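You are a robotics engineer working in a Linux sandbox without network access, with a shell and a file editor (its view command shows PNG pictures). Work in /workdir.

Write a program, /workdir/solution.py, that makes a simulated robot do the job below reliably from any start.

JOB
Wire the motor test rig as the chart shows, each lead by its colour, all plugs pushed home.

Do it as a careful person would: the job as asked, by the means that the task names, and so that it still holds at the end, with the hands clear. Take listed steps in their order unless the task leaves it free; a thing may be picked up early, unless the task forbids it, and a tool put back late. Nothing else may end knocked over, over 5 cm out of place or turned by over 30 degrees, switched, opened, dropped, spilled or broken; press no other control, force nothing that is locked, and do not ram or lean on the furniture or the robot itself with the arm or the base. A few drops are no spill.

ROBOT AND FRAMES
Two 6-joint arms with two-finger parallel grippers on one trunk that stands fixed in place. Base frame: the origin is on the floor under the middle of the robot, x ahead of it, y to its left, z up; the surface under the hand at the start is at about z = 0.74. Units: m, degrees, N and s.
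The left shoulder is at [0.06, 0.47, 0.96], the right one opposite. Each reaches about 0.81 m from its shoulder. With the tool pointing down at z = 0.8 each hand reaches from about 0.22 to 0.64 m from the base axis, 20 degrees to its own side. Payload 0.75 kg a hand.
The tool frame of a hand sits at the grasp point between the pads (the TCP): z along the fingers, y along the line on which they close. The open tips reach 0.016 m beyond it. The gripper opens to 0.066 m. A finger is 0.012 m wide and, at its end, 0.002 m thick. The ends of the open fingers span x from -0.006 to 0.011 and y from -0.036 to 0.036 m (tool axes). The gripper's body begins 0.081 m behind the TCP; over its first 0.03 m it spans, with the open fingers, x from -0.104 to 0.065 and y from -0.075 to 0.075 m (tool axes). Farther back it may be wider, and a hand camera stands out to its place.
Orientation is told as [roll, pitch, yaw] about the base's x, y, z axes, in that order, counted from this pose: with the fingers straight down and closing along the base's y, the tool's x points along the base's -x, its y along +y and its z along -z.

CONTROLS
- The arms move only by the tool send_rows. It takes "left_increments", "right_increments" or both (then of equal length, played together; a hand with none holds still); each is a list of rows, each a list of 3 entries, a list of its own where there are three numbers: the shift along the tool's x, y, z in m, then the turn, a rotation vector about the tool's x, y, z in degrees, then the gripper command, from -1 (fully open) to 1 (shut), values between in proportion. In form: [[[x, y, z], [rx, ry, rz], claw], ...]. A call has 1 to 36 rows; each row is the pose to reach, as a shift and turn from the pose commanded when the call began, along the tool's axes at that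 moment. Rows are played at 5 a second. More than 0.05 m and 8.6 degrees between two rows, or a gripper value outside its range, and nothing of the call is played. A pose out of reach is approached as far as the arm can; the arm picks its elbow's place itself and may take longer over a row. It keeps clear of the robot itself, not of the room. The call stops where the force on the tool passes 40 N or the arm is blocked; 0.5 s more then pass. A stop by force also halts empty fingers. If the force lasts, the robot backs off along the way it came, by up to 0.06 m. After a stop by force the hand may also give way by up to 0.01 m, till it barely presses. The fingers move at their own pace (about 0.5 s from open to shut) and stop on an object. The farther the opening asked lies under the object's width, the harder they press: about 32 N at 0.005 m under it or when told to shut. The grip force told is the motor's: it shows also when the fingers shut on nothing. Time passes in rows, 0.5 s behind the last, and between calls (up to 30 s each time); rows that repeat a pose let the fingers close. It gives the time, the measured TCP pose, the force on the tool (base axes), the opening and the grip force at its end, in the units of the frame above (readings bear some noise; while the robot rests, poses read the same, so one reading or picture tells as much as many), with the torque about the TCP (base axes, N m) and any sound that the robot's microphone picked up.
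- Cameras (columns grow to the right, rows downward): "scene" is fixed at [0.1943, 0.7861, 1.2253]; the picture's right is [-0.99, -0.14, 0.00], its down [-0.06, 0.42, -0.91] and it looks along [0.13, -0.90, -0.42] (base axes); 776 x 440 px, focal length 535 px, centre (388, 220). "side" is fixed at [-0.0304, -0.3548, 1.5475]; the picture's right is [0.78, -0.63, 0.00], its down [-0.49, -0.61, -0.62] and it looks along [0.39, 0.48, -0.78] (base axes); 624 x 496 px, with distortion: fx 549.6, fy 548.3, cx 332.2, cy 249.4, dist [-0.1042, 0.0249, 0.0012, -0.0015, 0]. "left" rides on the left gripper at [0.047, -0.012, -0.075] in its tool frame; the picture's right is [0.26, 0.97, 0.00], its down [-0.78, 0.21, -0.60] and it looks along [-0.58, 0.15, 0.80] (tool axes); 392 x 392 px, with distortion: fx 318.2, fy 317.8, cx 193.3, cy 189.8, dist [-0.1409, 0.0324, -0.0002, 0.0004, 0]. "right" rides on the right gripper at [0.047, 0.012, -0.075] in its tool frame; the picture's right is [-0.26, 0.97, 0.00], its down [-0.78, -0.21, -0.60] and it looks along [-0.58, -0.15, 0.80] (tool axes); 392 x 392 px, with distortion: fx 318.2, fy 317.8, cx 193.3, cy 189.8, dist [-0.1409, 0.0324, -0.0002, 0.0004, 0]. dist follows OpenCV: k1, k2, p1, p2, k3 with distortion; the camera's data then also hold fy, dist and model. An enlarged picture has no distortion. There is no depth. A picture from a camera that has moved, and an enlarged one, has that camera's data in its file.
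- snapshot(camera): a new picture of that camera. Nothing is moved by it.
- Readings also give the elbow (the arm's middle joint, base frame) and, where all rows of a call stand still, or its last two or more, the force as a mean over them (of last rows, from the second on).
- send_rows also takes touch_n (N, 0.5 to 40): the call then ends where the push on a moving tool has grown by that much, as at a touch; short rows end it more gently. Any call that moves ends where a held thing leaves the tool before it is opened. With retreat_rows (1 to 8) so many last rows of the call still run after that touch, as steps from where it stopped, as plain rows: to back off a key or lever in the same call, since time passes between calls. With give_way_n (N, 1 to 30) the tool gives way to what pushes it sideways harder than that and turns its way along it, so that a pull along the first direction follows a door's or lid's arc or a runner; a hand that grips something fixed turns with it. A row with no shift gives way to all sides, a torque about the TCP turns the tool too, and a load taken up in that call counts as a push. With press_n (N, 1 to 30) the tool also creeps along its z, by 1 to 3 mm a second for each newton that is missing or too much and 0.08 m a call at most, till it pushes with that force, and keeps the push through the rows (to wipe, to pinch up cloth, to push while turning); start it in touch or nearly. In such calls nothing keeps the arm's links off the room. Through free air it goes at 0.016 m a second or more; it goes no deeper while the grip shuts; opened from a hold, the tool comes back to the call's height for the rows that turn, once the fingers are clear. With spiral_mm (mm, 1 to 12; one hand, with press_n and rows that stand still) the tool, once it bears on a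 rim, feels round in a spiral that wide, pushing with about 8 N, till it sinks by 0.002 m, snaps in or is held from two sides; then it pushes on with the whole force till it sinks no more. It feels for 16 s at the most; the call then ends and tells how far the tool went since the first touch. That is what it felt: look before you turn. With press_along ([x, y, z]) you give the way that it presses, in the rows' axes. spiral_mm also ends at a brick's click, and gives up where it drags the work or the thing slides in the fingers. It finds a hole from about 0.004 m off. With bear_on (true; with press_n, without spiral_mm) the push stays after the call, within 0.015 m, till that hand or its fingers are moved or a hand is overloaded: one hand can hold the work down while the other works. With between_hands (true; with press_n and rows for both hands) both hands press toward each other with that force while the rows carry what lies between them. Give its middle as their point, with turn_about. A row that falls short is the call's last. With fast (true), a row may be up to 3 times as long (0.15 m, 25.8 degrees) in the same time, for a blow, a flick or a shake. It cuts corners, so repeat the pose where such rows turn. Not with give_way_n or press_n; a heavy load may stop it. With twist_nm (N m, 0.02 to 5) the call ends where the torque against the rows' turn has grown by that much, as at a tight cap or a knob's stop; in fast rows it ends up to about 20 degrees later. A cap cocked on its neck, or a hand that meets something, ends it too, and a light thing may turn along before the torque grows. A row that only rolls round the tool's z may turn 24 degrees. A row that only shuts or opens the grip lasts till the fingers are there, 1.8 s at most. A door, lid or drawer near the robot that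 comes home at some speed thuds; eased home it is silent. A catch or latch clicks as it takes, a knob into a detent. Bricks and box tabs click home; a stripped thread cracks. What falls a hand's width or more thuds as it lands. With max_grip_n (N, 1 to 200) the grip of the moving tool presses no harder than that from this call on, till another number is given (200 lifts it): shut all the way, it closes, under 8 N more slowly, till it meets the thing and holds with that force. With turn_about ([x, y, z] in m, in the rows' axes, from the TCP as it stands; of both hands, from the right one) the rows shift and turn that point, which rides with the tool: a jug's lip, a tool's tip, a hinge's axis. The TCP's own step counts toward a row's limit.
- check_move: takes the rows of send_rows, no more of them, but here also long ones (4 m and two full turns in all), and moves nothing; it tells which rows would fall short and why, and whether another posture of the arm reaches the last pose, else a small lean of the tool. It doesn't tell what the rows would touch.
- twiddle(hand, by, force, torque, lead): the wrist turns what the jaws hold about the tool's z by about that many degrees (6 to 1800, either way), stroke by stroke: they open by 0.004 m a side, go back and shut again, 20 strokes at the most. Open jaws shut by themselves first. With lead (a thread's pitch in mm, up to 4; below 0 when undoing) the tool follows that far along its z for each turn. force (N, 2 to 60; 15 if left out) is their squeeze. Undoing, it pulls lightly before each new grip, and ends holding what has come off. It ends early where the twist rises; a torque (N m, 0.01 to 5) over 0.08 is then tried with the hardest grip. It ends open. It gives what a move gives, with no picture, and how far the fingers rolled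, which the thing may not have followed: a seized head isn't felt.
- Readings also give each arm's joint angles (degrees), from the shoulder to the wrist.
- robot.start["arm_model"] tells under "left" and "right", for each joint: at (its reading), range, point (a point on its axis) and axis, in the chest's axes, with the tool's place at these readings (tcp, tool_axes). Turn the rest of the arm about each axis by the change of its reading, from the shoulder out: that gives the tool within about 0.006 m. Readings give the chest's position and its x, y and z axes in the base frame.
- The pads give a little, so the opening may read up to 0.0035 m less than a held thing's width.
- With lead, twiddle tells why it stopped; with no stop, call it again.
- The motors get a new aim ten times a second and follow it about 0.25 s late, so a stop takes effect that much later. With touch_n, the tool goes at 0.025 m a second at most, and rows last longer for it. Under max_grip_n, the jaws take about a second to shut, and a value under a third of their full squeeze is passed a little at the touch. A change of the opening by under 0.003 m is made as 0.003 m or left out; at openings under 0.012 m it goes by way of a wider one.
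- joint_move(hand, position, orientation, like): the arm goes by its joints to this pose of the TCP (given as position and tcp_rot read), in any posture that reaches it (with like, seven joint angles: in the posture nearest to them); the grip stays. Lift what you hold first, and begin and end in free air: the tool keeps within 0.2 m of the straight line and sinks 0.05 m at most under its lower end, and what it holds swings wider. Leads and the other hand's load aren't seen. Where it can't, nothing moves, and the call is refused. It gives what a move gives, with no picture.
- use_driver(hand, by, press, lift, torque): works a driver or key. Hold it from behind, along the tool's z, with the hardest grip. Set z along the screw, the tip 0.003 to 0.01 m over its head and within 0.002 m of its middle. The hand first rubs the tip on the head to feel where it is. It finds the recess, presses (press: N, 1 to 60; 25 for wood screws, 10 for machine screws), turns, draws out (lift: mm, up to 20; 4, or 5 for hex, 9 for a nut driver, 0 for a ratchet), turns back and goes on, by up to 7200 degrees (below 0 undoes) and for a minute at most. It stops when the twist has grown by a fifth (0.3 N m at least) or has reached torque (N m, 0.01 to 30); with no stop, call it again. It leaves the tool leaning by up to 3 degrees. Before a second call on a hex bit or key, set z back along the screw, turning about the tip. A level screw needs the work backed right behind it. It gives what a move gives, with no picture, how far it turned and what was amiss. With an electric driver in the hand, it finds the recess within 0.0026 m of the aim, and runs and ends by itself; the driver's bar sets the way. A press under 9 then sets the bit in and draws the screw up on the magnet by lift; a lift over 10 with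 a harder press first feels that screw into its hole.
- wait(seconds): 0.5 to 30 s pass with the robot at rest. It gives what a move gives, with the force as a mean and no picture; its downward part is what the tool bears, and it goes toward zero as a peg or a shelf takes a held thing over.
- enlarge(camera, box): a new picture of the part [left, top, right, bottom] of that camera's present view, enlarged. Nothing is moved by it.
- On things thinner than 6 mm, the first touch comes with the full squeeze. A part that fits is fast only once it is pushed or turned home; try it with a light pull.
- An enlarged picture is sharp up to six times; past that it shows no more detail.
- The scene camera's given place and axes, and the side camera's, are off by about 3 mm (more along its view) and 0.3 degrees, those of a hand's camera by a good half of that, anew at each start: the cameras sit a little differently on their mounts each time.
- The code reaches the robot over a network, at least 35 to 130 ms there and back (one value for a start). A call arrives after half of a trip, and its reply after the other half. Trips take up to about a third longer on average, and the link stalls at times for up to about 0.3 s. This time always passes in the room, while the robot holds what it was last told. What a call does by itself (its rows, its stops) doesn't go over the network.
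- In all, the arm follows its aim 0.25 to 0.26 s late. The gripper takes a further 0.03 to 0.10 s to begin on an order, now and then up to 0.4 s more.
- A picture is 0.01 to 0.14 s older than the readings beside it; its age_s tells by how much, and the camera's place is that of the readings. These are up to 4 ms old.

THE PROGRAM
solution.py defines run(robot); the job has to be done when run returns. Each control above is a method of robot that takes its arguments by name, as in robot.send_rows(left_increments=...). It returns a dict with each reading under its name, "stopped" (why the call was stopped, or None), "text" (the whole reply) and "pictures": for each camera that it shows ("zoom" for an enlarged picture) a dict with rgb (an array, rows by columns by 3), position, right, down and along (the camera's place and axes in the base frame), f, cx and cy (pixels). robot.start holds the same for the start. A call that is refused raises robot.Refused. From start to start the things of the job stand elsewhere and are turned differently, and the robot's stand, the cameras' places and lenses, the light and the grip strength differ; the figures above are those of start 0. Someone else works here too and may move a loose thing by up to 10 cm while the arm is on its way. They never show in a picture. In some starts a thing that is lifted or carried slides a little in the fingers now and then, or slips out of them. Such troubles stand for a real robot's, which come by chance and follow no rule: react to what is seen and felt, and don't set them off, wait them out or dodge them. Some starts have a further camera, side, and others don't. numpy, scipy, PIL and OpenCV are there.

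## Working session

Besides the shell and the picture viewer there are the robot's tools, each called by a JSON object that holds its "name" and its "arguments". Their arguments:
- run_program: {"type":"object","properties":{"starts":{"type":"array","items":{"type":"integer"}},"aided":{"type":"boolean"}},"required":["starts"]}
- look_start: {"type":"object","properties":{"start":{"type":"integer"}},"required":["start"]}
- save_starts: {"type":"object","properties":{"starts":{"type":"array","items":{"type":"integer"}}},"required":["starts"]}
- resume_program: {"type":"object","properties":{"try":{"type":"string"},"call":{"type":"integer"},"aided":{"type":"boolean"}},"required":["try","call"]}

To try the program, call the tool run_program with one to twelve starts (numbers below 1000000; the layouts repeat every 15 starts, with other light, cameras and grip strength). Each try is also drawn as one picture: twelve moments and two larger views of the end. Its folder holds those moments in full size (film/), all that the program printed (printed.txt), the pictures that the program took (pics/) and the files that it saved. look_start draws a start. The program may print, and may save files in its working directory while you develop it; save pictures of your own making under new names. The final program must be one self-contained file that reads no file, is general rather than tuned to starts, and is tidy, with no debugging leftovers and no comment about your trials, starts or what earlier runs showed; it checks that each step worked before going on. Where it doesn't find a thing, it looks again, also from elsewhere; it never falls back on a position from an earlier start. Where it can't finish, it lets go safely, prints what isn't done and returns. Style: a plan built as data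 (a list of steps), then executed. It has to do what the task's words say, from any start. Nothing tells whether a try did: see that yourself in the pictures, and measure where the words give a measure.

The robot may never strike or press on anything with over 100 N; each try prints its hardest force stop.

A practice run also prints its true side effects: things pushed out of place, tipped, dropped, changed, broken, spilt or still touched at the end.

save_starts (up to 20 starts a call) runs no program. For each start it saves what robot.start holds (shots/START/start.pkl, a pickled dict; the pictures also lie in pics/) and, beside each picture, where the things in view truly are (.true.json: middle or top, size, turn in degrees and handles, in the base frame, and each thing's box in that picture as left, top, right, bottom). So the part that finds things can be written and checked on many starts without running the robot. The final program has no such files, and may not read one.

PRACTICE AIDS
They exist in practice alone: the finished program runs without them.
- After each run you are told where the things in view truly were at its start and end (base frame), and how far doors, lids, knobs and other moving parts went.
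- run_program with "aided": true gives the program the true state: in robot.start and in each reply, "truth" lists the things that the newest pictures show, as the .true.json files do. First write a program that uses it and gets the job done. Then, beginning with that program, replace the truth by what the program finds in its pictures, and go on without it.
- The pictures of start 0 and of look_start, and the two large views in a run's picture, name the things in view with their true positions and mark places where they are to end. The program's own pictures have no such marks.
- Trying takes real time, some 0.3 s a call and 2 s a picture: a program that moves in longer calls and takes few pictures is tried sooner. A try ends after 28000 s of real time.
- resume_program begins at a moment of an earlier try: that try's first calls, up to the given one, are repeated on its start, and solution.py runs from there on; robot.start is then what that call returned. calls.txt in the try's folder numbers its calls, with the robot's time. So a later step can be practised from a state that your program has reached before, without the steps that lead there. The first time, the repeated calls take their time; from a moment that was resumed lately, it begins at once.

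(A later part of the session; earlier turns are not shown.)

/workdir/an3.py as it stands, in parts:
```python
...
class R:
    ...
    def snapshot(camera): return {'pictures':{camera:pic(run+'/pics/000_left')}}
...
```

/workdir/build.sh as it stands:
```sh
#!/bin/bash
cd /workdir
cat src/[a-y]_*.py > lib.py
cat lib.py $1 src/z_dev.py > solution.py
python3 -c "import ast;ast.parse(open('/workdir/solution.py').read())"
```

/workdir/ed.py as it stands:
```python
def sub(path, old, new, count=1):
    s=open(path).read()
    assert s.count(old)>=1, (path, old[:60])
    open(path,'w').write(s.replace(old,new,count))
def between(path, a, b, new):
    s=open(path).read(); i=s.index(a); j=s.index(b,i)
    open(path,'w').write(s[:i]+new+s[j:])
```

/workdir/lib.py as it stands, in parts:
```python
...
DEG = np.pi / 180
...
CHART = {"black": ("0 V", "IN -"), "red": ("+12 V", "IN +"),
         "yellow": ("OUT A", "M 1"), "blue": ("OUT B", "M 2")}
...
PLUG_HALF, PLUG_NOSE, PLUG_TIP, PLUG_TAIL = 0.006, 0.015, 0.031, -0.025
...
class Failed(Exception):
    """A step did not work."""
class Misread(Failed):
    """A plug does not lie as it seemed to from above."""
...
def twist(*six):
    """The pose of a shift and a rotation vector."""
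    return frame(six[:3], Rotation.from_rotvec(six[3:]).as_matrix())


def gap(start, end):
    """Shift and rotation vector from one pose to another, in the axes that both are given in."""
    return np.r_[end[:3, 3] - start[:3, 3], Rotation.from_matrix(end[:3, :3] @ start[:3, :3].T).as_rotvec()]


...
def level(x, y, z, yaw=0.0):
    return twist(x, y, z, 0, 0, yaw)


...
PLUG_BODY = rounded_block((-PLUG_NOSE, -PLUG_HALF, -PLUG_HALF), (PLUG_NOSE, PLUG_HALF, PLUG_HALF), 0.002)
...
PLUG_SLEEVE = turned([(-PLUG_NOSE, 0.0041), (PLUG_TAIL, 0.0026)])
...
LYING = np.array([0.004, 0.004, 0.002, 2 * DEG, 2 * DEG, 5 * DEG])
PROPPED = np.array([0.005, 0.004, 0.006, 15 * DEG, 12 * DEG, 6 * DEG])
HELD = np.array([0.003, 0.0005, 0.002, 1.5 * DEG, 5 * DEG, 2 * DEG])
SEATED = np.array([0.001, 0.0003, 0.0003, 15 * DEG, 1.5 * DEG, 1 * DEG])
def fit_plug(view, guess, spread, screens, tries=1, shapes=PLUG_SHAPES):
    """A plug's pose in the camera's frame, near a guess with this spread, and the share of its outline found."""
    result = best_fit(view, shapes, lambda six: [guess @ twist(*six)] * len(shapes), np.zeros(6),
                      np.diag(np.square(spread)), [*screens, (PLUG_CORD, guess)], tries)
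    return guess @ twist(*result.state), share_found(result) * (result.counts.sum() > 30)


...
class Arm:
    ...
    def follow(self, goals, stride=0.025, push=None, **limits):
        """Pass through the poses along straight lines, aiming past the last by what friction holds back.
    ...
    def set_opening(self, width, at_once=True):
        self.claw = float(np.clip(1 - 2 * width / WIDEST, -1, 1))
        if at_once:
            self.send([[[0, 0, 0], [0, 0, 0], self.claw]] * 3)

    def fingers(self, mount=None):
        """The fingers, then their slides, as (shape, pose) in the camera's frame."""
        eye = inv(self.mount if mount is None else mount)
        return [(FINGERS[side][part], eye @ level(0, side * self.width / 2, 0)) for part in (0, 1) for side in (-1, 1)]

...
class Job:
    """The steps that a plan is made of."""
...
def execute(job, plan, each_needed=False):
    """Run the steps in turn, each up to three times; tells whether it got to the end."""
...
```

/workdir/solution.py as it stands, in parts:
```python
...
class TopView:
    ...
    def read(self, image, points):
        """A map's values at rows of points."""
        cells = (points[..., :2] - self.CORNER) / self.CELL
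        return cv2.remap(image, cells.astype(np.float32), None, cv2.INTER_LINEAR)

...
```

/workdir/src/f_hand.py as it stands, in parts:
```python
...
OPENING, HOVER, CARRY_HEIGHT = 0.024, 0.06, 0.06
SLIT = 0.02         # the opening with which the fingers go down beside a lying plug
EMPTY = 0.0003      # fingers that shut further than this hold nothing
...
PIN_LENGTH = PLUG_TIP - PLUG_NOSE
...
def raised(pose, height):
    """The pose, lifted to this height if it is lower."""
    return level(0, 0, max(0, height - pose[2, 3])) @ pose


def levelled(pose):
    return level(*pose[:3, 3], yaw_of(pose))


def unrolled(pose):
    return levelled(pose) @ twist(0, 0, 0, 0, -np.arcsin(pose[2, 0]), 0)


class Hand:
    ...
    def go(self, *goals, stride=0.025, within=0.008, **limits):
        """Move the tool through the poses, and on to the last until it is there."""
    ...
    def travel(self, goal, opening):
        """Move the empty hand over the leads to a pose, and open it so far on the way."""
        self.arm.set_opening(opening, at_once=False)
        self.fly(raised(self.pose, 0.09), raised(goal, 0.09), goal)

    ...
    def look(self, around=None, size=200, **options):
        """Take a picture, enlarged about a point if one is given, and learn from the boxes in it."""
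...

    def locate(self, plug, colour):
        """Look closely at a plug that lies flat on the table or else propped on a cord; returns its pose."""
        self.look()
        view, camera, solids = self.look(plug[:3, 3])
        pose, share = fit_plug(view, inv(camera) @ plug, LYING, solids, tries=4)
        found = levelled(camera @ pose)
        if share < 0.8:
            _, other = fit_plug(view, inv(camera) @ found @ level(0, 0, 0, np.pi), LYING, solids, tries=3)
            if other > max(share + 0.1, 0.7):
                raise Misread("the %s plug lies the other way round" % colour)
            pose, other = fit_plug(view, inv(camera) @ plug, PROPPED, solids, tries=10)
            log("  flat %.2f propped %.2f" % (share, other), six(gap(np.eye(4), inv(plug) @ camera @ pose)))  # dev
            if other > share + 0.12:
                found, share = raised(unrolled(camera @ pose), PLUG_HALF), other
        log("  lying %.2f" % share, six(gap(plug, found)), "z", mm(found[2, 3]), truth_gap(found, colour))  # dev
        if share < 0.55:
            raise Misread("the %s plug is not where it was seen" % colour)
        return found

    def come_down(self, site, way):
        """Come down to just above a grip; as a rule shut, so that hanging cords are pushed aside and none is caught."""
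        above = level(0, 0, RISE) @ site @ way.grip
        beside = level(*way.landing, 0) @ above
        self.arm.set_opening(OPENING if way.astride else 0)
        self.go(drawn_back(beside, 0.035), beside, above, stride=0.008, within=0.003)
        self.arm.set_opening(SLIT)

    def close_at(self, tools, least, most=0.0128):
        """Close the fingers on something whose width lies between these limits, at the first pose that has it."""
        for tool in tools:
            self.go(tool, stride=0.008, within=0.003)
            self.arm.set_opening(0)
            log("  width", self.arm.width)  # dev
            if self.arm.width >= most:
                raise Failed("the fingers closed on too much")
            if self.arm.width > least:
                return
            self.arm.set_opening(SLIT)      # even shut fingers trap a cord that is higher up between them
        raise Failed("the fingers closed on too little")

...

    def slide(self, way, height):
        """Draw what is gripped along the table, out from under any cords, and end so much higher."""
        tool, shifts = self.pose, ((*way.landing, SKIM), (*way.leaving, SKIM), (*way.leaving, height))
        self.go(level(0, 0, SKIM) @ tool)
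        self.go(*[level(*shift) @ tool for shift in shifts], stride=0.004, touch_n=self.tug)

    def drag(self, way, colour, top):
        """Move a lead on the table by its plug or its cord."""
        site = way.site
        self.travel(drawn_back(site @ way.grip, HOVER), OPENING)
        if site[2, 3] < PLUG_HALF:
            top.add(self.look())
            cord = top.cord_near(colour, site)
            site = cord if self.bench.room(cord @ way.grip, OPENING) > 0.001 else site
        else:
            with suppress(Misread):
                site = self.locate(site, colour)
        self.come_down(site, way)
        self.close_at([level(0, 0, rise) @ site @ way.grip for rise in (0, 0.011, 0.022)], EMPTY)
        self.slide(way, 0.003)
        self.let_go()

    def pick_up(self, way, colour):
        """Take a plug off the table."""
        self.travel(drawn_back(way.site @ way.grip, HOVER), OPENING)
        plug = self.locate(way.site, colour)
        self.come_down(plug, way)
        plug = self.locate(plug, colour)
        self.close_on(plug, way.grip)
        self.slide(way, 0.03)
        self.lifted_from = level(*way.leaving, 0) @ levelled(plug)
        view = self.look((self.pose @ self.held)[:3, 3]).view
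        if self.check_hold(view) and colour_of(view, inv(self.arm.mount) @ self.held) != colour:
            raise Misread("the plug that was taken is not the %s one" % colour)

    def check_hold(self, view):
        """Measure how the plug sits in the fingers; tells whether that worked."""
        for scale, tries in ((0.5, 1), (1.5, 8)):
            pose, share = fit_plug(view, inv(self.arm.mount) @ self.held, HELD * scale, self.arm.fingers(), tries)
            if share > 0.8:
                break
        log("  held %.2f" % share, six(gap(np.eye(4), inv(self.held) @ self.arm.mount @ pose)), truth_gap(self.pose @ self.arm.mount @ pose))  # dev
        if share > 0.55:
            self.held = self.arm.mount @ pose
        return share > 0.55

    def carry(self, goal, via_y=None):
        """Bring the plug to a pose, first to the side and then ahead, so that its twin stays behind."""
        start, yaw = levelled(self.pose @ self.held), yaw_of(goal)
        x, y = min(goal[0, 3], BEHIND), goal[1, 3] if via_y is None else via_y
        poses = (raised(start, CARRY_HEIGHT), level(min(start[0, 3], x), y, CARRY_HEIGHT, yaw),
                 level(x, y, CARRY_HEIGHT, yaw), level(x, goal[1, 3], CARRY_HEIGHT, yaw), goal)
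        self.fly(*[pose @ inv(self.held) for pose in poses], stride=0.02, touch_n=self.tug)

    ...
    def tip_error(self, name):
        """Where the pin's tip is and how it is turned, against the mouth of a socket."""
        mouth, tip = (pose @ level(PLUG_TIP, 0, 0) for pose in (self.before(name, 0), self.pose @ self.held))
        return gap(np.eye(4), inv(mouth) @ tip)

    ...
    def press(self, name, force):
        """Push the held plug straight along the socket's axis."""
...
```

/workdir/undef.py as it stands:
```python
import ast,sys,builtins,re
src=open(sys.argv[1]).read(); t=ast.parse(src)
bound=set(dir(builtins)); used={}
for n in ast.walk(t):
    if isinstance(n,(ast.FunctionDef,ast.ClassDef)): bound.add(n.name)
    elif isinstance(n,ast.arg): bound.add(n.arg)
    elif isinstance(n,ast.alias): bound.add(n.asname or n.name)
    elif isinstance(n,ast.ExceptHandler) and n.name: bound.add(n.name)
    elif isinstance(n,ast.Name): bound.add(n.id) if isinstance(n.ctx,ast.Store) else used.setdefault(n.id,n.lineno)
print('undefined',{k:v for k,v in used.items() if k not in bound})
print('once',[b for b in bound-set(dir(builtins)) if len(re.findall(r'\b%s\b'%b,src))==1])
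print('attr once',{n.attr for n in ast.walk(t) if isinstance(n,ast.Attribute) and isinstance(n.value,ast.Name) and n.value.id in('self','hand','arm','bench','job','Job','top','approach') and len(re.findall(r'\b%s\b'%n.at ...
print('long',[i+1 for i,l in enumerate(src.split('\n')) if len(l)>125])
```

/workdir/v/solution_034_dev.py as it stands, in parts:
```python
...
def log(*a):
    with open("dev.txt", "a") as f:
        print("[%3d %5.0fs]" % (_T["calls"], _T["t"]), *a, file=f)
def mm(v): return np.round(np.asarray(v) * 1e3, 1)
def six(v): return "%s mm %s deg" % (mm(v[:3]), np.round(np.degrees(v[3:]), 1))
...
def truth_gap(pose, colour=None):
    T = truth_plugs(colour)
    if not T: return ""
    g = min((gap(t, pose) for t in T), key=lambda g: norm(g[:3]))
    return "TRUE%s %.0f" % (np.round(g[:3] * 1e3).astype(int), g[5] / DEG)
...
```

View /workdir/v/a.png

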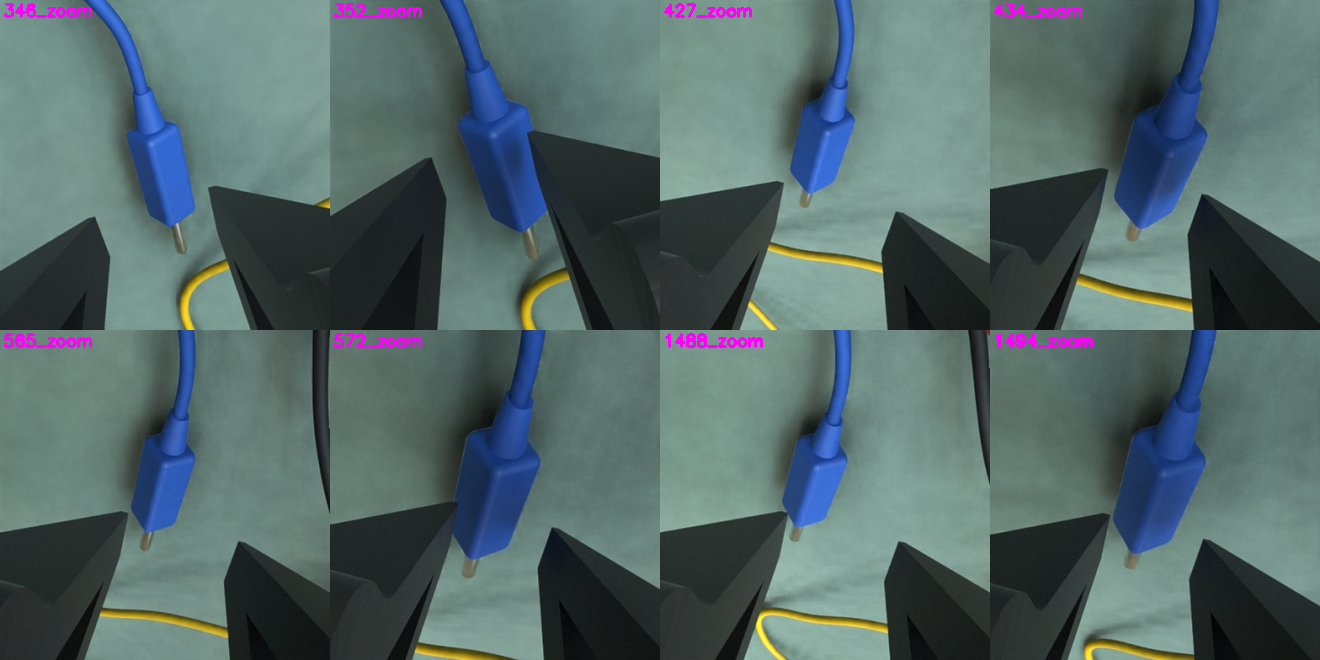

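```bash
cd /workdir && cp -r src v/src_034 && grep -n "SEATED = " src/*.py && sed -n 228,300p src/f_hand.py | cut -c1-150 && sed -n 1,62p src/f_hand.py | cut -c1-130
```

```text
src/b_vision.py:177:SEATED = np.array([0.001, 0.0003, 0.0003, 15 * DEG, 1.5 * DEG, 1 * DEG])
            if distance:
                self.move_plug(self.before(name, distance), stride=0.008)
        return seen and norm(self.tip_error(name)[1:3]) < 0.0025

    def press(self, name, force):
        """Push the held plug straight along the socket's axis."""
        arm, bench = self.arm, self.bench
        depth = self.tip_error(name)[0] + 0.001 * (force > 1)
        goal = bench.reading_for(arm, self.before(name, -depth) @ inv(self.held))
        push = (bench.rig @ bench.socket(name))[:3, 0] * force
        lever = goal[:3, :3] @ carried(self.held, np.array([PLUG_TIP, 0, 0]))
        ran = arm.follow([goal], 0.003, np.r_[push, np.cross(lever, push)])
        log("  press", force, six(self.tip_error(name)), arm.force, arm.width, arm.snapped)  # dev
        return ran

    def push_home(self, name):
        """Push ever harder till the plug is home or has plainly missed the hole; tells whether it snapped in."""
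        self.arm.snapped = False
        for force in (3, 6, 10, 14, 18, 22, 25, 28, 31):
            ran, depth = self.press(name, force), self.tip_error(name)[0]
            if not ran or self.arm.snapped or (force >= 10 and depth < MISSED) or (force >= 18 and depth > PIN_LENGTH):
                break
        self.press(name, force / 2)
        self.press(name, 0.5)
        return self.arm.snapped

    def insert(self, name):
        """Put the held plug home; the hand starts a little way before the socket."""
        for _ in range(4):
            if self.line_up(name):
                self.move_plug(self.before(name, -0.002), stride=0.004)
                if self.push_home(name) or (self.check_tip() and self.tip_error(name)[0] > PIN_LENGTH - 0.001):
                    return
                log("  no snap", six(self.tip_error(name)))  # dev
                self.aims.rotate(-1 if self.tip_error(name)[0] < MISSED else 1)     # higher if it missed, else lower
            self.move_plug(self.before(name, 0.026), stride=0.006)
        raise Failed("the plug does not go into %s" % name)

    def let_go(self):
        """Draw the hand back, open unless it came down shut and still is."""
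        self.held = None
        if self.arm.width > EMPTY:
            self.arm.set_opening(OPENING)
        self.go(drawn_back(self.pose, HOVER), stride=0.015)

    def lay_down(self, spot):
        self.move_plug(raised(spot, 0.025), raised(spot, PLUG_HALF + 0.001), stride=0.01)
        self.let_go()

    def seated(self, name):
        """The pose in which a plug of the right colour is seen in a socket, or None."""
        self.look()
        view, camera, _ = self.look(self.bench.seat(name)[:3, 3], 160)
        seat, pose, share = inv(camera) @ self.bench.seat(name), None, -1.0
        screens = self.arm.fingers() + self.bench.seated_solids(camera, but=name)
        for out in np.arange(0.0005, PIN_LENGTH, 0.0025):
            other, found = fit_plug(view, seat @ level(-out, 0, 0), SEATED, screens, 2, [PLUG_BODY, PLUG_SLEEVE])
            if found > share + 0.04:
                pose, share = other, found
        log("  seated %s %.2f" % (name, share), six(gap(np.eye(4), inv(seat) @ pose)), colour_of(view, pose), truth_gap(self.bench.seat(name)))  # dev
        if share > (0.5 if name in self.bench.filled else 0.65) and colour_of(view, pose) == COLOUR_FOR[name]:
            return camera @ pose
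        return None

    def push_again(self, name, plug):
        """Take hold of a plug that sticks out of a socket below the hand, and push it home."""
        grip = grip_pose(30 * DEG)
        self.go(drawn_back(levelled(plug) @ grip, 0.02), stride=0.008, within=0.003)
        self.close_on(levelled(plug), grip, most=0.018)     # it may have rolled onto its corners
        self.push_home(name)
        self.let_go()


# ---------------------------------------------------------------- handling plugs

OPENING, HOVER, CARRY_HEIGHT = 0.024, 0.06, 0.06
SLIT = 0.02         # the opening with which the fingers go down beside a lying plug
EMPTY = 0.0003      # fingers that shut further than this hold nothing
RISE = 0.013        # how much higher than for a grip the fingertips clear a lying plug
SKIM = 0.004        # how far what is gripped is raised to slide it over the table
BEHIND = -0.07      # the foremost x at which a lifted plug clears those in the sockets
MISSED = 0.004      # a pin that gets no deeper than this has missed its hole
PIN_LENGTH = PLUG_TIP - PLUG_NOSE

# How to take hold of a lead: the pose of its plug or a piece of its cord, the tool's pose in that frame,
# as shifts (x, y) from there where the fingers come down and where they draw it to along the table,
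# and whether they come down open, which catches a cord that hangs in the air.
Way = namedtuple("Way", "site grip landing leaving astride")


def grip_pose(tilt, along=-0.003):
    """The tool's pose in the frame of a plug that it holds, with the fingertips just clear of the table."""
    return level(along, 0, 0.002 - PLUG_HALF + 0.005 * abs(np.sin(tilt))) @ leaning(tilt) @ frame(-FINGER_TIP)


def gripped_at(grip):
    """How far along the plug the fingertips are."""
    return carried(grip, FINGER_TIP)[0]


def drawn_back(tool, distance):
    return tool @ level(0, 0, -distance)


def raised(pose, height):
    """The pose, lifted to this height if it is lower."""
    return level(0, 0, max(0, height - pose[2, 3])) @ pose


def levelled(pose):
    return level(*pose[:3, 3], yaw_of(pose))


def unrolled(pose):
    return levelled(pose) @ twist(0, 0, 0, 0, -np.arcsin(pose[2, 0]), 0)


class Hand:
    """An arm that moves in the rig's frame. While it holds a plug, held is that plug's pose in the tool's frame."""

    def __init__(self, arm, bench):
        self.arm, self.bench = arm, bench
        self.held, self.held_width, self.lifted_from, self.sighted = None, 0.0, None, False
        # The camera judges distance poorly, which errs the pin's height: the aims to try, against the hole as seen.
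        self.aims = deque([-0.0006, 0.0002, -0.0014])
        self.tug = None         # the force in N at which a move with a lead in the fingers ends

    @property
    def pose(self):
        return self.bench.tool(self.arm)

    def ease(self, *goals):
        return min(self.arm.ease(self.bench.rig @ goal) for goal in goals)
```

```bash
cd /workdir && cat > e13.py <<'EOF'
from ed import *
H='src/f_hand.py'
sub(H,'''PIN_LENGTH = PLUG_TIP - PLUG_NOSE
''','''PIN_LENGTH = PLUG_TIP - PLUG_NOSE
EDGE_UP = twist(0, 0, 0, 45 * DEG, 0, 0)        # how a twisted cord may roll its plug
ACROSS_FACES, ACROSS_EDGES = 0.0128, 0.018      # the most that the fingers read on a plug with no cord beside it
''')
between(H,'    def locate(self','    def come_down(self','''    def locate(self, plug, colour):
        """Look closely at a plug that lies flat on the table, or else propped on a cord or rolled onto an edge.

        Returns its pose, less any roll, and the most that the fingers may read on it.
        """
        self.look()
        view, camera, solids = self.look(plug[:3, 3])
        pose, share = fit_plug(view, inv(camera) @ plug, LYING, solids, tries=4)
        found, most = levelled(camera @ pose), ACROSS_FACES
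        if share < 0.8:
            _, other = fit_plug(view, inv(camera) @ found @ level(0, 0, 0, np.pi), LYING, solids, tries=3)
            if other > max(share + 0.1, 0.7):
                raise Misread("the %s plug lies the other way round" % colour)
            for guess, needed in ((plug, 0), (plug @ EDGE_UP, 0.8)):
                pose, other = fit_plug(view, inv(camera) @ guess, PROPPED, solids, tries=10)
                log("  best %.2f propped %.2f" % (share, other), six(gap(np.eye(4), inv(plug) @ camera @ pose)))  # dev
                if other > max(share + 0.12, needed):
                    found, share = raised(unrolled(camera @ pose), PLUG_HALF), other
                    rolled = np.abs((camera @ pose)[2, 1:3]).min() > np.sin(25 * DEG)
                    most = ACROSS_EDGES if rolled and share > 0.8 else ACROSS_FACES
        log("  lying %.2f" % share, six(gap(plug, found)), "z", mm(found[2, 3]), truth_gap(found, colour), "EDGE" * (most > 0.015))  # dev
        if share < 0.55:
            raise Misread("the %s plug is not where it was seen" % colour)
        return found, most

''')
between(H,'    def close_at(self','    def slide(self','''    def close_at(self, tools, least, most):
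        """Close the fingers on something whose width lies between these limits, at the first pose that has it."""
        if most > ACROSS_FACES:
            self.arm.set_opening(OPENING)
        for tool in tools:
            self.go(tool, stride=0.008, within=0.003)
            self.arm.set_opening(0)
            log("  width", self.arm.width)  # dev
            if self.arm.width >= most:
                raise Failed("the fingers closed on too much")
            if self.arm.width > least:
                return
            self.arm.set_opening(SLIT)      # even shut fingers trap a cord that is higher up between them
        raise Failed("the fingers closed on too little")

    def close_on(self, plug, grip, most):
        self.close_at([plug @ grip], 0.009, most)
        self.held, self.held_width, self.lifted_from = inv(grip), self.arm.width, None

''')
sub(H,'''        site = way.site
        self.travel(''','''        site, most = way.site, ACROSS_FACES
        self.travel(''')
sub(H,'site = self.locate(site, colour)','site, most = self.locate(site, colour)')
sub(H,'for rise in (0, 0.011, 0.022)], EMPTY)','for rise in (0, 0.011, 0.022)], EMPTY, most)')
sub(H,'''        plug = self.locate(way.site, colour)
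        self.come_down(plug, way)
        plug = self.locate(plug, colour)
        self.close_on(plug, way.grip)
''','''        plug, _ = self.locate(way.site, colour)
        self.come_down(plug, way)
        plug, most = self.locate(plug, colour)
        self.close_on(plug, way.grip, most)
''')
between(H,'    def check_hold(self','    def carry(self','''    def check_hold(self, view):
        """Measure how the plug sits in the fingers, less any roll; tells whether that worked."""
        roll = EDGE_UP if self.arm.width > ACROSS_FACES else np.eye(4)
        guess = inv(self.arm.mount) @ self.held @ roll
        for scale, tries in ((0.5, 1), (1.5, 8)):
            pose, share = fit_plug(view, guess, HELD * scale, self.arm.fingers(), tries)
            if share > 0.8:
                break
        log("  held %.2f" % share, six(gap(np.eye(4), inv(self.held) @ self.arm.mount @ pose)), truth_gap(self.pose @ self.arm.mount @ pose))  # dev
        if share > 0.55:
            self.held = self.arm.mount @ pose @ inv(roll)
        return share > 0.55

''')
sub(H,'''        ran = arm.follow([goal], 0.003, np.r_[push, np.cross(lever, push)])
        log("  press", force, six(self.tip_error(name)), arm.force, arm.width, arm.snapped)  # dev
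        return ran
''','''        return arm.follow([goal], 0.003, np.r_[push, np.cross(lever, push)])
''')
sub(H,'''"""Push the held plug straight along the socket's axis."""''','''"""Push the held plug straight along the socket's axis; tells whether the push ran to its end."""''')
sub(H,'''            ran, depth = self.press(name, force), self.tip_error(name)[0]
''','''            ran, depth = self.press(name, force), self.tip_error(name)[0]
            log("  press", force, six(self.tip_error(name)), self.arm.force, self.arm.width, self.arm.snapped)  # dev
''')
sub(H,'''        for out in np.arange(0.0005, PIN_LENGTH, 0.0025):
            other, found = fit_plug(view, seat @ level(-out, 0, 0), SEATED, screens, 2, [PLUG_BODY, PLUG_SLEEVE])
            if found > share + 0.04:
                pose, share = other, found
''','''        for (roll, margin), out in product(((np.eye(4), 0.04), (EDGE_UP, 0.1)), np.arange(0.0005, PIN_LENGTH, 0.0025)):
            other, found = fit_plug(view, seat @ level(-out, 0, 0) @ roll, SEATED, screens, 2, [PLUG_BODY, PLUG_SLEEVE])
            if found > share + margin:
                pose, share = other, found
''')
sub(H,'''grip, most=0.018)     # it may have rolled onto its corners''','''grip, ACROSS_EDGES)''')
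EOF
python3 e13.py && cat > resume_dev.py <<'EOF'


def run(robot):
    job = Job(robot)
    execute(job, [(Job.find_rig, "fixed"), (Job.calibrate, 1), (Job.calibrate, -1)])
    job.bench.filled |= set(PRE)
    execute(job, [(Job.survey,)])
    plan = [(Job.connect, colour) for colour in ONLY for _ in CHART[colour]]
    plan += [(Job.inspect, name) for colour in ONLY for name in CHART[colour]]
    execute(job, plan)
    execute(job, [(Job.park,)])
    print(job.home)
EOF
grep -n -E "^(4[0-9][0-9]) " runs/035_start202/calls.txt | head -3; ls runs/035_start202/film; ls runs/035_start202/pics | sed -n '130,175p' | tr '\n' ' '
```

```text
400:400 791.5 s send_rows
401:401 795.0 s send_rows
402:402 795.1 s snapshot
00_0s.png
01_85s.png
02_155s.png
03_335s.png
04_650s.png
05_901s.png
06_1235s.png
07_1525s.png
08_2087s.png
09_2855s.png
10_3165s.png
11_3576s.png
108_left.png 1092_left.json 1092_left.png 1094_left.json 1094_left.png 1097_right.json 1097_right.png 109_zoom.json 109_zoom.png 1101_left.json 1101_left.png 1102_zoom.json 1102_zoom.png 1107_left.json 1107_left.png 1108_zoom.json 1108_zoom.png 1117_right.json 1117_right.png 1118_zoom.json 1118_zoom.png 111_left.json 111_left.png 1120_right.json 1120_right.png 1121_zoom.json 1121_zoom.png 1123_right.json 1123_right.png 1124_zoom.json 1124_zoom.png 1126_right.json 1126_right.png 1127_zoom.json 1127_zoom.png 1129_right.json 1129_right.png 112_zoom.json 112_zoom.png 1130_zoom.json 1130_zoom.png 1132_right.json 1132_right.png 1133_zoom.json 1133_zoom.png 1137_right.json 
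```

View /workdir/runs/035_start202/film.png

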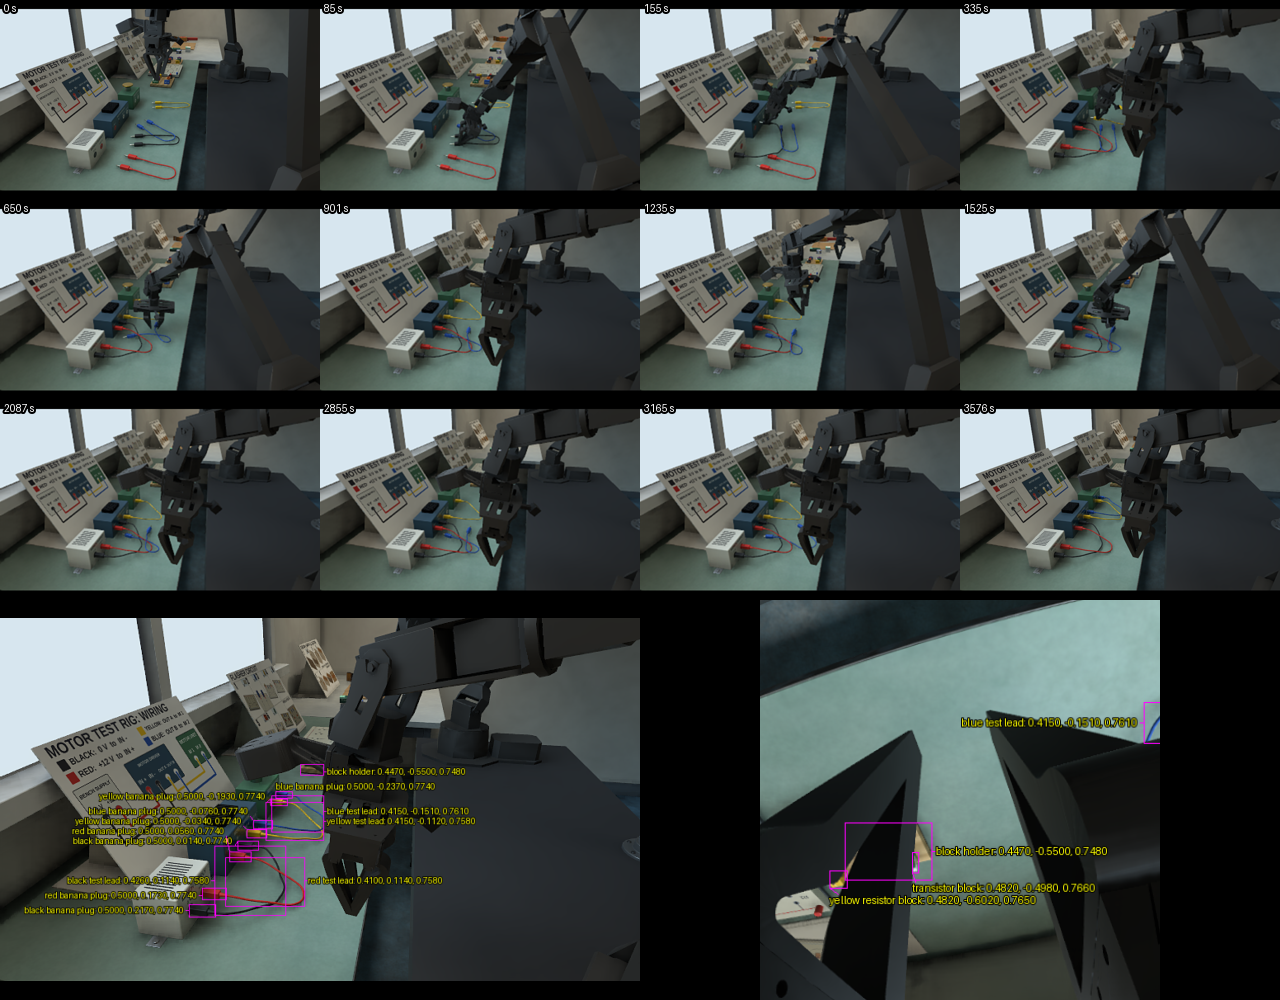

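```bash
cd /workdir && awk '$2>840 && $2<935' runs/035_start202/calls.txt | awk '{printf "%s | ", $0; if (NR%4==0) print ""}'; echo; cat >> resume_dev.py <<'EOF'
EOF
python3 - <<'EOF'
s=open('/workdir/resume_dev.py').read()
s=s.replace('''def run(robot):
    job = Job(robot)
''','''PRE, ONLY = ["0 V", "+12 V", "IN +", "IN -", "OUT A", "M 1"], ["blue"]
def run(robot):
    print(sorted(robot.start), sorted(robot.start.get("pictures", {})))
    robot.start.setdefault("pictures", {})
    for name in ("left", "right", "scene"):
        robot.start["pictures"][name] = robot.snapshot(camera=name)["pictures"][name]
    job = Job(robot)
''')
open('/workdir/resume_dev.py','w').write(s)
EOF
./build.sh resume_dev.py && python3 undef.py solution.py | head -3
```

```text
417 840.7 s send_rows | 418 842.1 s send_rows | 419 843.1 s send_rows | 420 844.5 s send_rows | 
421 845.8 s send_rows | 422 847.2 s send_rows | 423 848.2 s send_rows | 424 851.0 s send_rows | 
425 852.5 s send_rows | 426 854.3 s send_rows | 427 859.2 s send_rows | 428 860.2 s send_rows | 
429 860.3 s snapshot | 430 863.6 s send_rows | 431 863.8 s snapshot | 432 869.9 s send_rows | 
433 873.4 s send_rows | 434 873.5 s snapshot | 435 879.5 s send_rows | 436 882.4 s send_rows | 
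437 882.5 s snapshot | 438 887.0 s send_rows | 439 887.1 s snapshot | 440 890.2 s send_rows | 
441 893.9 s send_rows | 442 894.0 s snapshot | 443 901.2 s send_rows | 444 907.3 s send_rows | 
445 908.3 s send_rows | 446 908.4 s snapshot | 447 908.7 s enlarge | 448 911.6 s send_rows | 
449 914.2 s send_rows | 450 915.7 s send_rows | 451 917.0 s send_rows | 452 918.4 s send_rows | 
453 918.5 s snapshot | 454 918.8 s enlarge | 455 920.9 s send_rows | 456 922.1 s send_rows | 
457 923.4 s send_rows | 458 924.8 s send_rows | 459 926.6 s send_rows | 460 927.8 s send_rows | 
461 933.4 s send_rows | 
undefined {}
once ['_fit', '__getattr__']
attr once set()
```

{"name": "resume_program", "arguments": {"try": "035_start202", "call": 461}}

```text
start 202: the program ran to its end; ended at 1455 s after 247 calls; force stops 0; side effects: none; picture: runs/037_start202/film.png
truly, at the start (base frame, m): black test lead middle [0.327, 0.051, 0.743]; black banana plug middle [0.411, 0.103, 0.746], turned -74.0 degrees; black banana plug middle [0.425, 0.052, 0.746], turned -73.0 degrees; red test lead middle [0.319, 0.209, 0.743]; red banana plug middle [0.417, 0.223, 0.746], turned -98.0 degrees; red banana plug middle [0.41, 0.171, 0.746], turned -98.0 degrees; yellow test lead middle [0.317, -0.251, 0.743]; yellow banana plug middle [0.402, -0.2, 0.746], turned -75.0 degrees; yellow banana plug middle [0.416, -0.25, 0.746], turned -75.0 degrees; blue test lead middle [0.343, 0.013, 0.744]; blue banana plug middle [0.439, -0.016, 0.746], turned -123.0 degrees; blue banana plug middle [0.409, -0.059, 0.746], turned -120.0 degrees; wiring chart middle [0.705, -0.032, 0.873], turned -92.0 degrees; blue resistor block middle [0.412, -0.498, 0.765], turned -90.0 degrees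; transistor block middle [0.482, -0.498, 0.766], turned -90.0 degrees; capacitor block middle [0.412, -0.55, 0.766], turned -90.0 degrees
truly, at the end (base frame, m): black test lead middle [0.431, 0.102, 0.76]; black banana plug middle [0.5, 0.217, 0.774], turned -90.0 degrees; black banana plug middle [0.5, 0.014, 0.774], turned -89.0 degrees; red test lead middle [0.41, 0.114, 0.758]; red banana plug middle [0.5, 0.173, 0.774], turned -90.0 degrees; red banana plug middle [0.5, 0.056, 0.774], turned -90.0 degrees; yellow test lead middle [0.415, -0.112, 0.758]; yellow banana plug middle [0.5, -0.034, 0.774], turned -90.0 degrees; yellow banana plug middle [0.5, -0.193, 0.774], turned -90.0 degrees; blue test lead middle [0.416, -0.156, 0.762]; blue banana plug middle [0.5, -0.076, 0.774], turned -90.0 degrees; blue banana plug middle [0.5, -0.237, 0.774], turned -90.0 degrees; block holder middle [0.447, -0.55, 0.748], turned -90.0 degrees
['arm_model', 'chest axes', 'chest position', "left joints allow a turn about the tool's z of", 'left_contact_force', 'left_elbow', 'left_ft_torque', 'left_grasp_force', 'left_joint angles', 'left_position', 'left_tcp_rot', 'left_width', 'pictures', 'right_contact_force', 'right_elbow', 'right_ft_torque', 'right_grasp_force', 'right_joint angles', 'right_position', 'right_tcp_rot', 'right_width', 'stopped', 'text', 'time'] []
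Step connect blue: the blue plug lies the other way round.
{'OUT B', 'M 2'}
```

```bash
cd /workdir && grep -v -E "   go|   fit" runs/037_start202/dev.txt | cut -c1-170 | head -120
```

```text
[  8   936s] row [ 0.5194 -0.0223 -0.0088] 0.7401129943502824 [True, True]
[ 39   990s]    cand black [-117.5  141. ] 92 blob 0.49 [0.33] 
[ 39   990s]    cand black [-74.  376.5] -176 blob 0.46 [0.24] 
[ 39   990s]    cand black [-111.5  102. ] -80 blob 0.44 [0.38 0.42] 
[ 39   990s]    cand black [-243.5  376.5] -176 blob 0.43 [0.48] 
[ 39   990s]    cand red [-125.  162.] -164 blob 0.49 [0.28] 
[ 39   990s]    cand red [-75.5 181.5] 28 blob 0.48 [0.48] 
[ 39   990s]    cand red [-140.  147.] -148 blob 0.47 [0.27] 
[ 39   990s]    cand yellow [ -62.  -172.5] -28 blob 0.55 [0.49] 
[ 39   990s]    cand yellow [-137.   -82.5] -140 blob 0.55 [0.26] 
[ 39   990s]    cand yellow [-96.5 -45. ] 44 blob 0.54 [0.15] 
[ 39   990s]    cand yellow [-63.5 -36. ] 20 blob 0.51 [0.36] 
[ 39   990s]    cand blue [-131.   21.] -88 blob 1.29 [0.87] 
[ 39   990s]    cand blue [-53.   67.5] -12 blob 1.00 [0.74] 
[ 39   990s]    cand blue [-137.    79.5] -24 blob 0.66 [0.65 0.6 ] 
[ 39   990s]    cand blue [-134.    67.5] 92 blob 0.48 [0.48] 
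[ 39   990s] over {}
[ 39   990s] === connect blue ['OUT B', 'M 2']
[ 41   999s]    cand blue [-131.   21.] -88 blob 1.29 [0.83] 
[ 41   999s]    cand blue [-137.    79.5] -24 blob 0.66 [0.57] 
[ 41   999s]    cand blue [-134.    67.5] 92 blob 0.52 [0.45] 
[ 41   999s]    cand blue [-179.   99.] 156 blob 0.48 [0.4] 
[ 43  1003s]    cand blue [-131.   21.] -88 blob 1.29 [0.83] 
[ 43  1003s]    cand blue [-137.    79.5] -24 blob 0.66 [0.57 0.54] 
[ 43  1003s]    cand blue [-134.    67.5] 92 blob 0.50 [0.45 0.49] 
[ 43  1003s]    cand blue [-179.   99.] 156 blob 0.48 [0.4  0.45] 
[ 46  1013s]    cand blue [-131.   21.] -88 blob 1.29 [0.83] 
[ 46  1013s]    cand blue [-137.    79.5] -20 blob 0.66 [0.55 0.6 ] 
[ 46  1013s]    cand blue [-134.    67.5] 92 blob 0.49 [0.45 0.49] 
[ 46  1013s]    cand blue [-179.   99.] 156 blob 0.47 [0.4  0.45] 
[ 49  1022s]    cand blue [-131.   21.] -88 blob 1.29 [0.83] 
[ 49  1022s]    cand blue [-137.    79.5] -24 blob 0.66 [0.57 0.54] 
[ 49  1022s]    cand blue [-48.5  67.5] -8 blob 0.60 [] 
[ 49  1022s]    cand blue [-134.    67.5] 92 blob 0.49 [0.45 0.49] 
[ 51  1027s]    cand blue [-131.   21.] -88 blob 1.29 [0.83] 
[ 51  1027s]    cand blue [-48.5  66. ] -8 blob 0.74 [0.   0.   0.84] 
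[ 51  1027s]    cand blue [-137.    79.5] -24 blob 0.65 [0.57 0.54 0.52] 
[ 51  1027s]    cand blue [-132.5   67.5] 92 blob 0.49 [0.34 0.38 0.31] 
[ 56  1042s] choose  [-51.   67.8] -13 None
[ 56  1042s] choose  [-131.7   20.5] -89 None
[ 56  1042s] choose  [-131.7   20.5] -89 ('0.5 r[0.0, 0.0, 0.0] left tilt 30 along -3', [0.0, 0.0], [0.0, 0.0])
[ 56  1042s] relay to [-160.  -15.    6.] 0.0 0.35397130943826227
[ 61  1057s]   best 0.52 propped 0.98 [ 2.7 -2.1  2.6] mm [-37.9  -0.8   0. ] deg
[ 61  1057s]   best 0.98 propped 0.97 [ 2.8 -2.1  2.5] mm [49.5 -0.5  0.6] deg
[ 61  1057s]   lying 0.98 [-2.1 -2.7  2.6] mm [-0.7 -0.   0.3] deg z 8.6  EDGE
[ 68  1067s]   best 0.41 propped 0.96 [-0.2  0.1  0.4] mm [-39.1  -0.2  -0.1] deg
[ 68  1067s]   best 0.96 propped 0.96 [-0.5  0.1  0.7] mm [49.3  0.2  0. ] deg
[ 68  1067s]   lying 0.96 [0.1 0.2 0.4] mm [-0.2 -0.  -0. ] deg z 9.1  EDGE
[ 71  1073s]   width 0.0153
[ 74  1077s]   held 0.68 [-1.   0.  -0.1] mm [46.  -0.2  0.1] deg 
[ 81  1098s]    cand blue [-158.  -21.] -44 blob 1.27 [0.67] 
[ 81  1098s]    cand blue [-204.5   31.5] 128 blob 0.47 [0.25] 
[ 81  1098s]    cand blue [-188.  108.] 160 blob 0.43 [0.37] 
[ 84  1102s]    cand blue [-158.  -21.] -44 blob 1.27 [0.67 0.67] 
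[ 84  1102s]    cand blue [-204.5   31.5] 128 blob 0.46 [0.25 0.  ] 
[ 84  1102s]    cand blue [-183.5  106.5] 160 blob 0.45 [0.49] 
[ 87  1111s]    cand blue [-158.  -21.] -44 blob 1.27 [0.67 0.67 0.77] 
[ 87  1111s]    cand blue [-225.5   58.5] 132 blob 0.48 [0.] 
[ 87  1111s]    cand blue [-194.   27.] -48 blob 0.45 [0.4  0.19 0.5 ] 
[ 87  1111s]    cand blue [-182.   112.5] 148 blob 0.45 [0.34 0.22] 
[ 90  1121s]    cand blue [-158.  -21.] -44 blob 1.27 [0.67 0.67 0.77] 
[ 90  1121s]    cand blue [-225.5   58.5] 132 blob 0.48 [0.] 
[ 90  1121s]    cand blue [-194.   27.] -48 blob 0.45 [0.4  0.19 0.5 ] 
[ 90  1121s]    cand blue [-182.   112.5] 148 blob 0.45 [0.34 0.22] 
[ 92  1126s]    cand blue [-158.  -21.] -44 blob 1.27 [0.67 0.67 0.77 0.79] 
[ 92  1126s]    cand blue [-231.5   67.5] 132 blob 0.47 [0.47] 
[ 92  1126s]    cand blue [-194.   27.] -48 blob 0.45 [0.4  0.19 0.5 ] 
[ 92  1126s]    cand blue [-182.   112.5] 148 blob 0.45 [0.34 0.22] 
[ 94  1131s]    cand blue [-158.  -21.] -44 blob 1.24 [0.67 0.67 0.77 0.79 0.79] 
[ 94  1131s]    cand blue [-231.5   67.5] 132 blob 0.48 [0.47 0.39] 
[ 94  1131s]    cand blue [-194.   27.] -48 blob 0.46 [0.4  0.19 0.5  0.31] 
[ 94  1131s]    cand blue [-182.   112.5] 148 blob 0.45 [0.34 0.22] 
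[ 96  1138s]    cand blue [-158.  -21.] -44 blob 1.24 [0.67 0.67 0.77 0.79 0.79] 
[ 96  1138s]    cand blue [-231.5   67.5] 132 blob 0.48 [0.47 0.39] 
[ 96  1138s]    cand blue [-194.   27.] -48 blob 0.46 [0.4  0.19 0.5  0.31] 
[ 96  1138s]    cand blue [-182.   112.5] 148 blob 0.45 [0.34 0.22] 
[ 99  1147s]    cand blue [-158.  -21.] -44 blob 1.24 [0.67 0.67 0.77 0.79 0.79] 
[ 99  1147s]    cand blue [-56.  72.] -4 blob 0.66 [0. 0.] 
[ 99  1147s]    cand blue [-231.5   67.5] 132 blob 0.48 [0.47 0.39] 
[ 99  1147s]    cand blue [-194.   27.] -48 blob 0.46 [0.4  0.19 0.5  0.31] 
[102  1158s]    cand blue [-158.  -21.] -44 blob 1.24 [0.67 0.67 0.77 0.79 0.79] 
[102  1158s]    cand blue [-56.  72.] -4 blob 0.66 [0. 0.] 
[102  1158s]    cand blue [-231.5   67.5] 132 blob 0.48 [0.47 0.39] 
[102  1158s]    cand blue [-194.   27.] -48 blob 0.46 [0.4  0.19 0.5  0.31] 
[105  1168s]    cand blue [-158.  -21.] -44 blob 1.24 [0.67 0.67 0.77 0.79 0.79] 
[105  1168s]    cand blue [-56.  72.] -4 blob 0.66 [0. 0.] 
[105  1168s]    cand blue [-231.5   67.5] 132 blob 0.48 [0.47 0.39] 
[105  1168s]    cand blue [-194.   27.] -48 blob 0.46 [0.4  0.19 0.5  0.31] 
[107  1176s]    cand blue [-158.  -21.] -44 blob 1.24 [0.67 0.67 0.77 0.79 0.79] 
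[107  1176s]    cand blue [-57.5  72. ] -4 blob 0.90 [0.   0.   0.85] 
[107  1176s]    cand blue [-228.5   63. ] 132 blob 0.47 [0.48 0.45 0.35] 
[107  1176s]    cand blue [-194.   27.] -48 blob 0.46 [0.4  0.19 0.5  0.31] 
[112  1191s] choose  [-59.   71.6] -4 None
[112  1191s] choose  [-157.7  -21.2] -45 ('2.2 r[0.0, 0.0, 0.4] right tilt 15 along -3', [0.0, 0.0], [0.0, 0.0])
[112  1191s] -->  M 2
[115  1200s]   lying 0.91 [-0.1 -0.6  1. ] mm [0. 0. 0.] deg z 7.0  
[121  1206s]   lying 0.88 [ 0.1 -0.   0.3] mm [ 0.  0. -0.] deg z 7.3  
[123  1210s]   width 0.0109
[126  1214s]   held 0.84 [-0.2 -0.  -0.7] mm [-0.1 -2.5 -0.5] deg 
[129  1229s]   held 0.91 [ 0.3 -0.1 -0.3] mm [-0.  -0.6  0.1] deg 
[129  1229s]   tip [-27.3   3.8   1. ] mm [ 1.  -0.3  0.5] deg True True
[132  1231s]   held 0.96 [ 0.2 -0.1 -0.3] mm [ 0.  -0.2  0.1] deg 
[132  1231s]   tip [-13.   -0.3  -1.6] mm [-0.   0.2  0.2] deg True True
[135  1233s]   held 0.95 [ 0.2 -0.  -0.2] mm [ 0.  -0.3  0. ] deg 
[135  1233s]   tip [-4.6  0.1  0. ] mm [ 0.2 -0.4  0. ] deg True True
[137  1236s]   press 3 [5.3 0.3 0.6] mm [-0.  0.  0.] deg [-4.2 -0.6 -0.5] 0.0109 False
[138  1238s]   press 6 [6.7 0.2 0.7] mm [-0.1  0.1  0.1] deg [-7.9 -1.4  0.2] 0.0109 False
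[139  1239s]   press 10 [10.8  0.2  0.6] mm [-0.  -0.2  0.2] deg [-9.6 -0.4 -1.8] 0.0109 False
[140  1241s]   press 14 [12.7 -0.   0.7] mm [-0.1  0.   0.3] deg [-18.   -1.9   1.2] 0.0109 False
[141  1242s] TEXT ['heard: snap']
[141  1242s]   press 18 [17.  -0.   0.7] mm [-0.1 -0.2  0.2] deg [-18.3  -1.5  -0.6] 0.0109 True
[145  1250s] === connect blue ['OUT B']
[147  1252s]    cand blue [-84.5   3. ] 92 blob 0.52 [0.16] 
[147  1252s]    cand blue [-92. -90.] 104 blob 0.51 [0.16] 
[147  1252s]    cand blue [ -86.  -133.5] -88 blob 0.51 [0.19] 
[149  1255s]    cand blue [-83.  18.] 92 blob 0.52 [0.] 
[149  1255s]    cand blue [-92. -90.] 104 blob 0.51 [0.16 0.18] 
[149  1255s]    cand blue [ -86.  -133.5] -88 blob 0.51 [0.19 0.18] 
[152  1263s]    cand blue [-78.5  57. ] 88 blob 1.21 [0.59] 
[152  1263s]    cand blue [-92. -90.] 104 blob 0.51 [0.16 0.18] 
```

```bash
cd /workdir && grep -v -E "   go|   fit|   cand|press" runs/037_start202/dev.txt | cut -c1-170 | tail -32; ls runs/037_start202/fits | grep -E "^(074|061|068|15[0-9]|16[0-9]|17[0-9])_.*plug"
```

```text
[135  1233s]   held 0.95 [ 0.2 -0.  -0.2] mm [ 0.  -0.3  0. ] deg 
[135  1233s]   tip [-4.6  0.1  0. ] mm [ 0.2 -0.4  0. ] deg True True
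[141  1242s] TEXT ['heard: snap']
[145  1250s] === connect blue ['OUT B']
[157  1274s] choose  [-77.7  62. ] 87 ('-60.4 r[22.4, 0.0, 20.0] right tilt 30 along -3', [-8.0, 0.0], [-60.0, -24.0])
[157  1274s] choose drag [-77.7  62. ] 87 ('-6.0 r[0.0, 0.0, 4.0] right tilt 10 along -123', [0.0, 0.0], [0.0, -72.0])
[159  1286s]   cord [ 8. 19.] votes 2.00 6
[165  1295s]   width 0.0013
[186  1342s] choose  [-93.8 -15.1] 68 ('-6.6 r[10.0, 0.0, 1.4] right tilt 30 along -3', [0.0, 0.0], [-24.0, 0.0])
[186  1342s] -->  OUT B
[189  1348s]   best 0.67 propped 0.98 [1.8 0.9 0.6] mm [-11.8   4.7  -2.2] deg
[189  1348s]   best 0.98 propped 0.99 [2.2 0.8 0.3] mm [77.3  1.8 -5.1] deg
[189  1348s]   lying 0.98 [-0.1  2.   0.6] mm [-4.1  1.8 -2.7] deg z 6.6  
[196  1358s] FAILED connect ['blue'] the blue plug lies the other way round
[199  1368s] === connect blue ['OUT B']
[207  1387s] choose  [-95.7 -12.5] 61 ('5.8 r[0.7, 0.0, 0.0] right tilt 25 along -3', [0.0, 0.0], [-24.0, 0.0])
[207  1387s] -->  OUT B
[210  1392s]   lying 0.84 [ 0.1  0.9 -0.8] mm [ 0.   0.  -0.5] deg z 5.2  
[216  1399s]   best 0.62 propped 0.95 [1.9 3.5 1.4] mm [-21.   -1.1   0.4] deg
[216  1399s]   best 0.95 propped 0.98 [2.  3.6 1.4] mm [68.2 -0.6  1.2] deg
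[216  1399s]   lying 0.95 [-2.1  3.4  1.4] mm [ 0.9 -0.5  0.6] deg z 6.6  
[218  1404s]   width 0.0109
[221  1409s]   held 0.97 [-1.3 -0.1 -1.2] mm [ 0.   1.2 -0.6] deg 
[224  1417s]   held 0.98 [ 0.1 -0.1 -0.2] mm [ 0.  -0.1  0.4] deg 
[224  1417s]   tip [-26.1  -0.1   2.4] mm [ 0.6 -0.3  0.4] deg True True
[227  1419s]   held 0.95 [ 0.2 -0.  -0.1] mm [ 0.  -0.1  0.2] deg 
[227  1419s]   tip [-12.7  -0.3  -1.7] mm [ 0.   0.2 -0.2] deg True True
[230  1421s]   held 0.98 [ 0.2 -0.1 -0.1] mm [ 0.  -0.1 -0.1] deg 
[230  1421s]   tip [-4.  1. -0.] mm [ 0.1  0.2 -0.1] deg True True
[236  1432s] TEXT ['heard: snap']
[243  1443s]   seated OUT B 0.97 [-0.2  0.1  0. ] mm [ 1.7 -0.1 -0.2] deg blue 
[246  1449s]   seated M 2 0.96 [-0.6  0.  -0. ] mm [1.7 0.5 0. ] deg blue 
061_024_plug.jpg
061_025_plug.jpg
061_026_plug.jpg
061_027_plug.jpg
068_030_plug.jpg
068_031_plug.jpg
068_032_plug.jpg
068_033_plug.jpg
074_035_plug.jpg
074_036_plug.jpg
```

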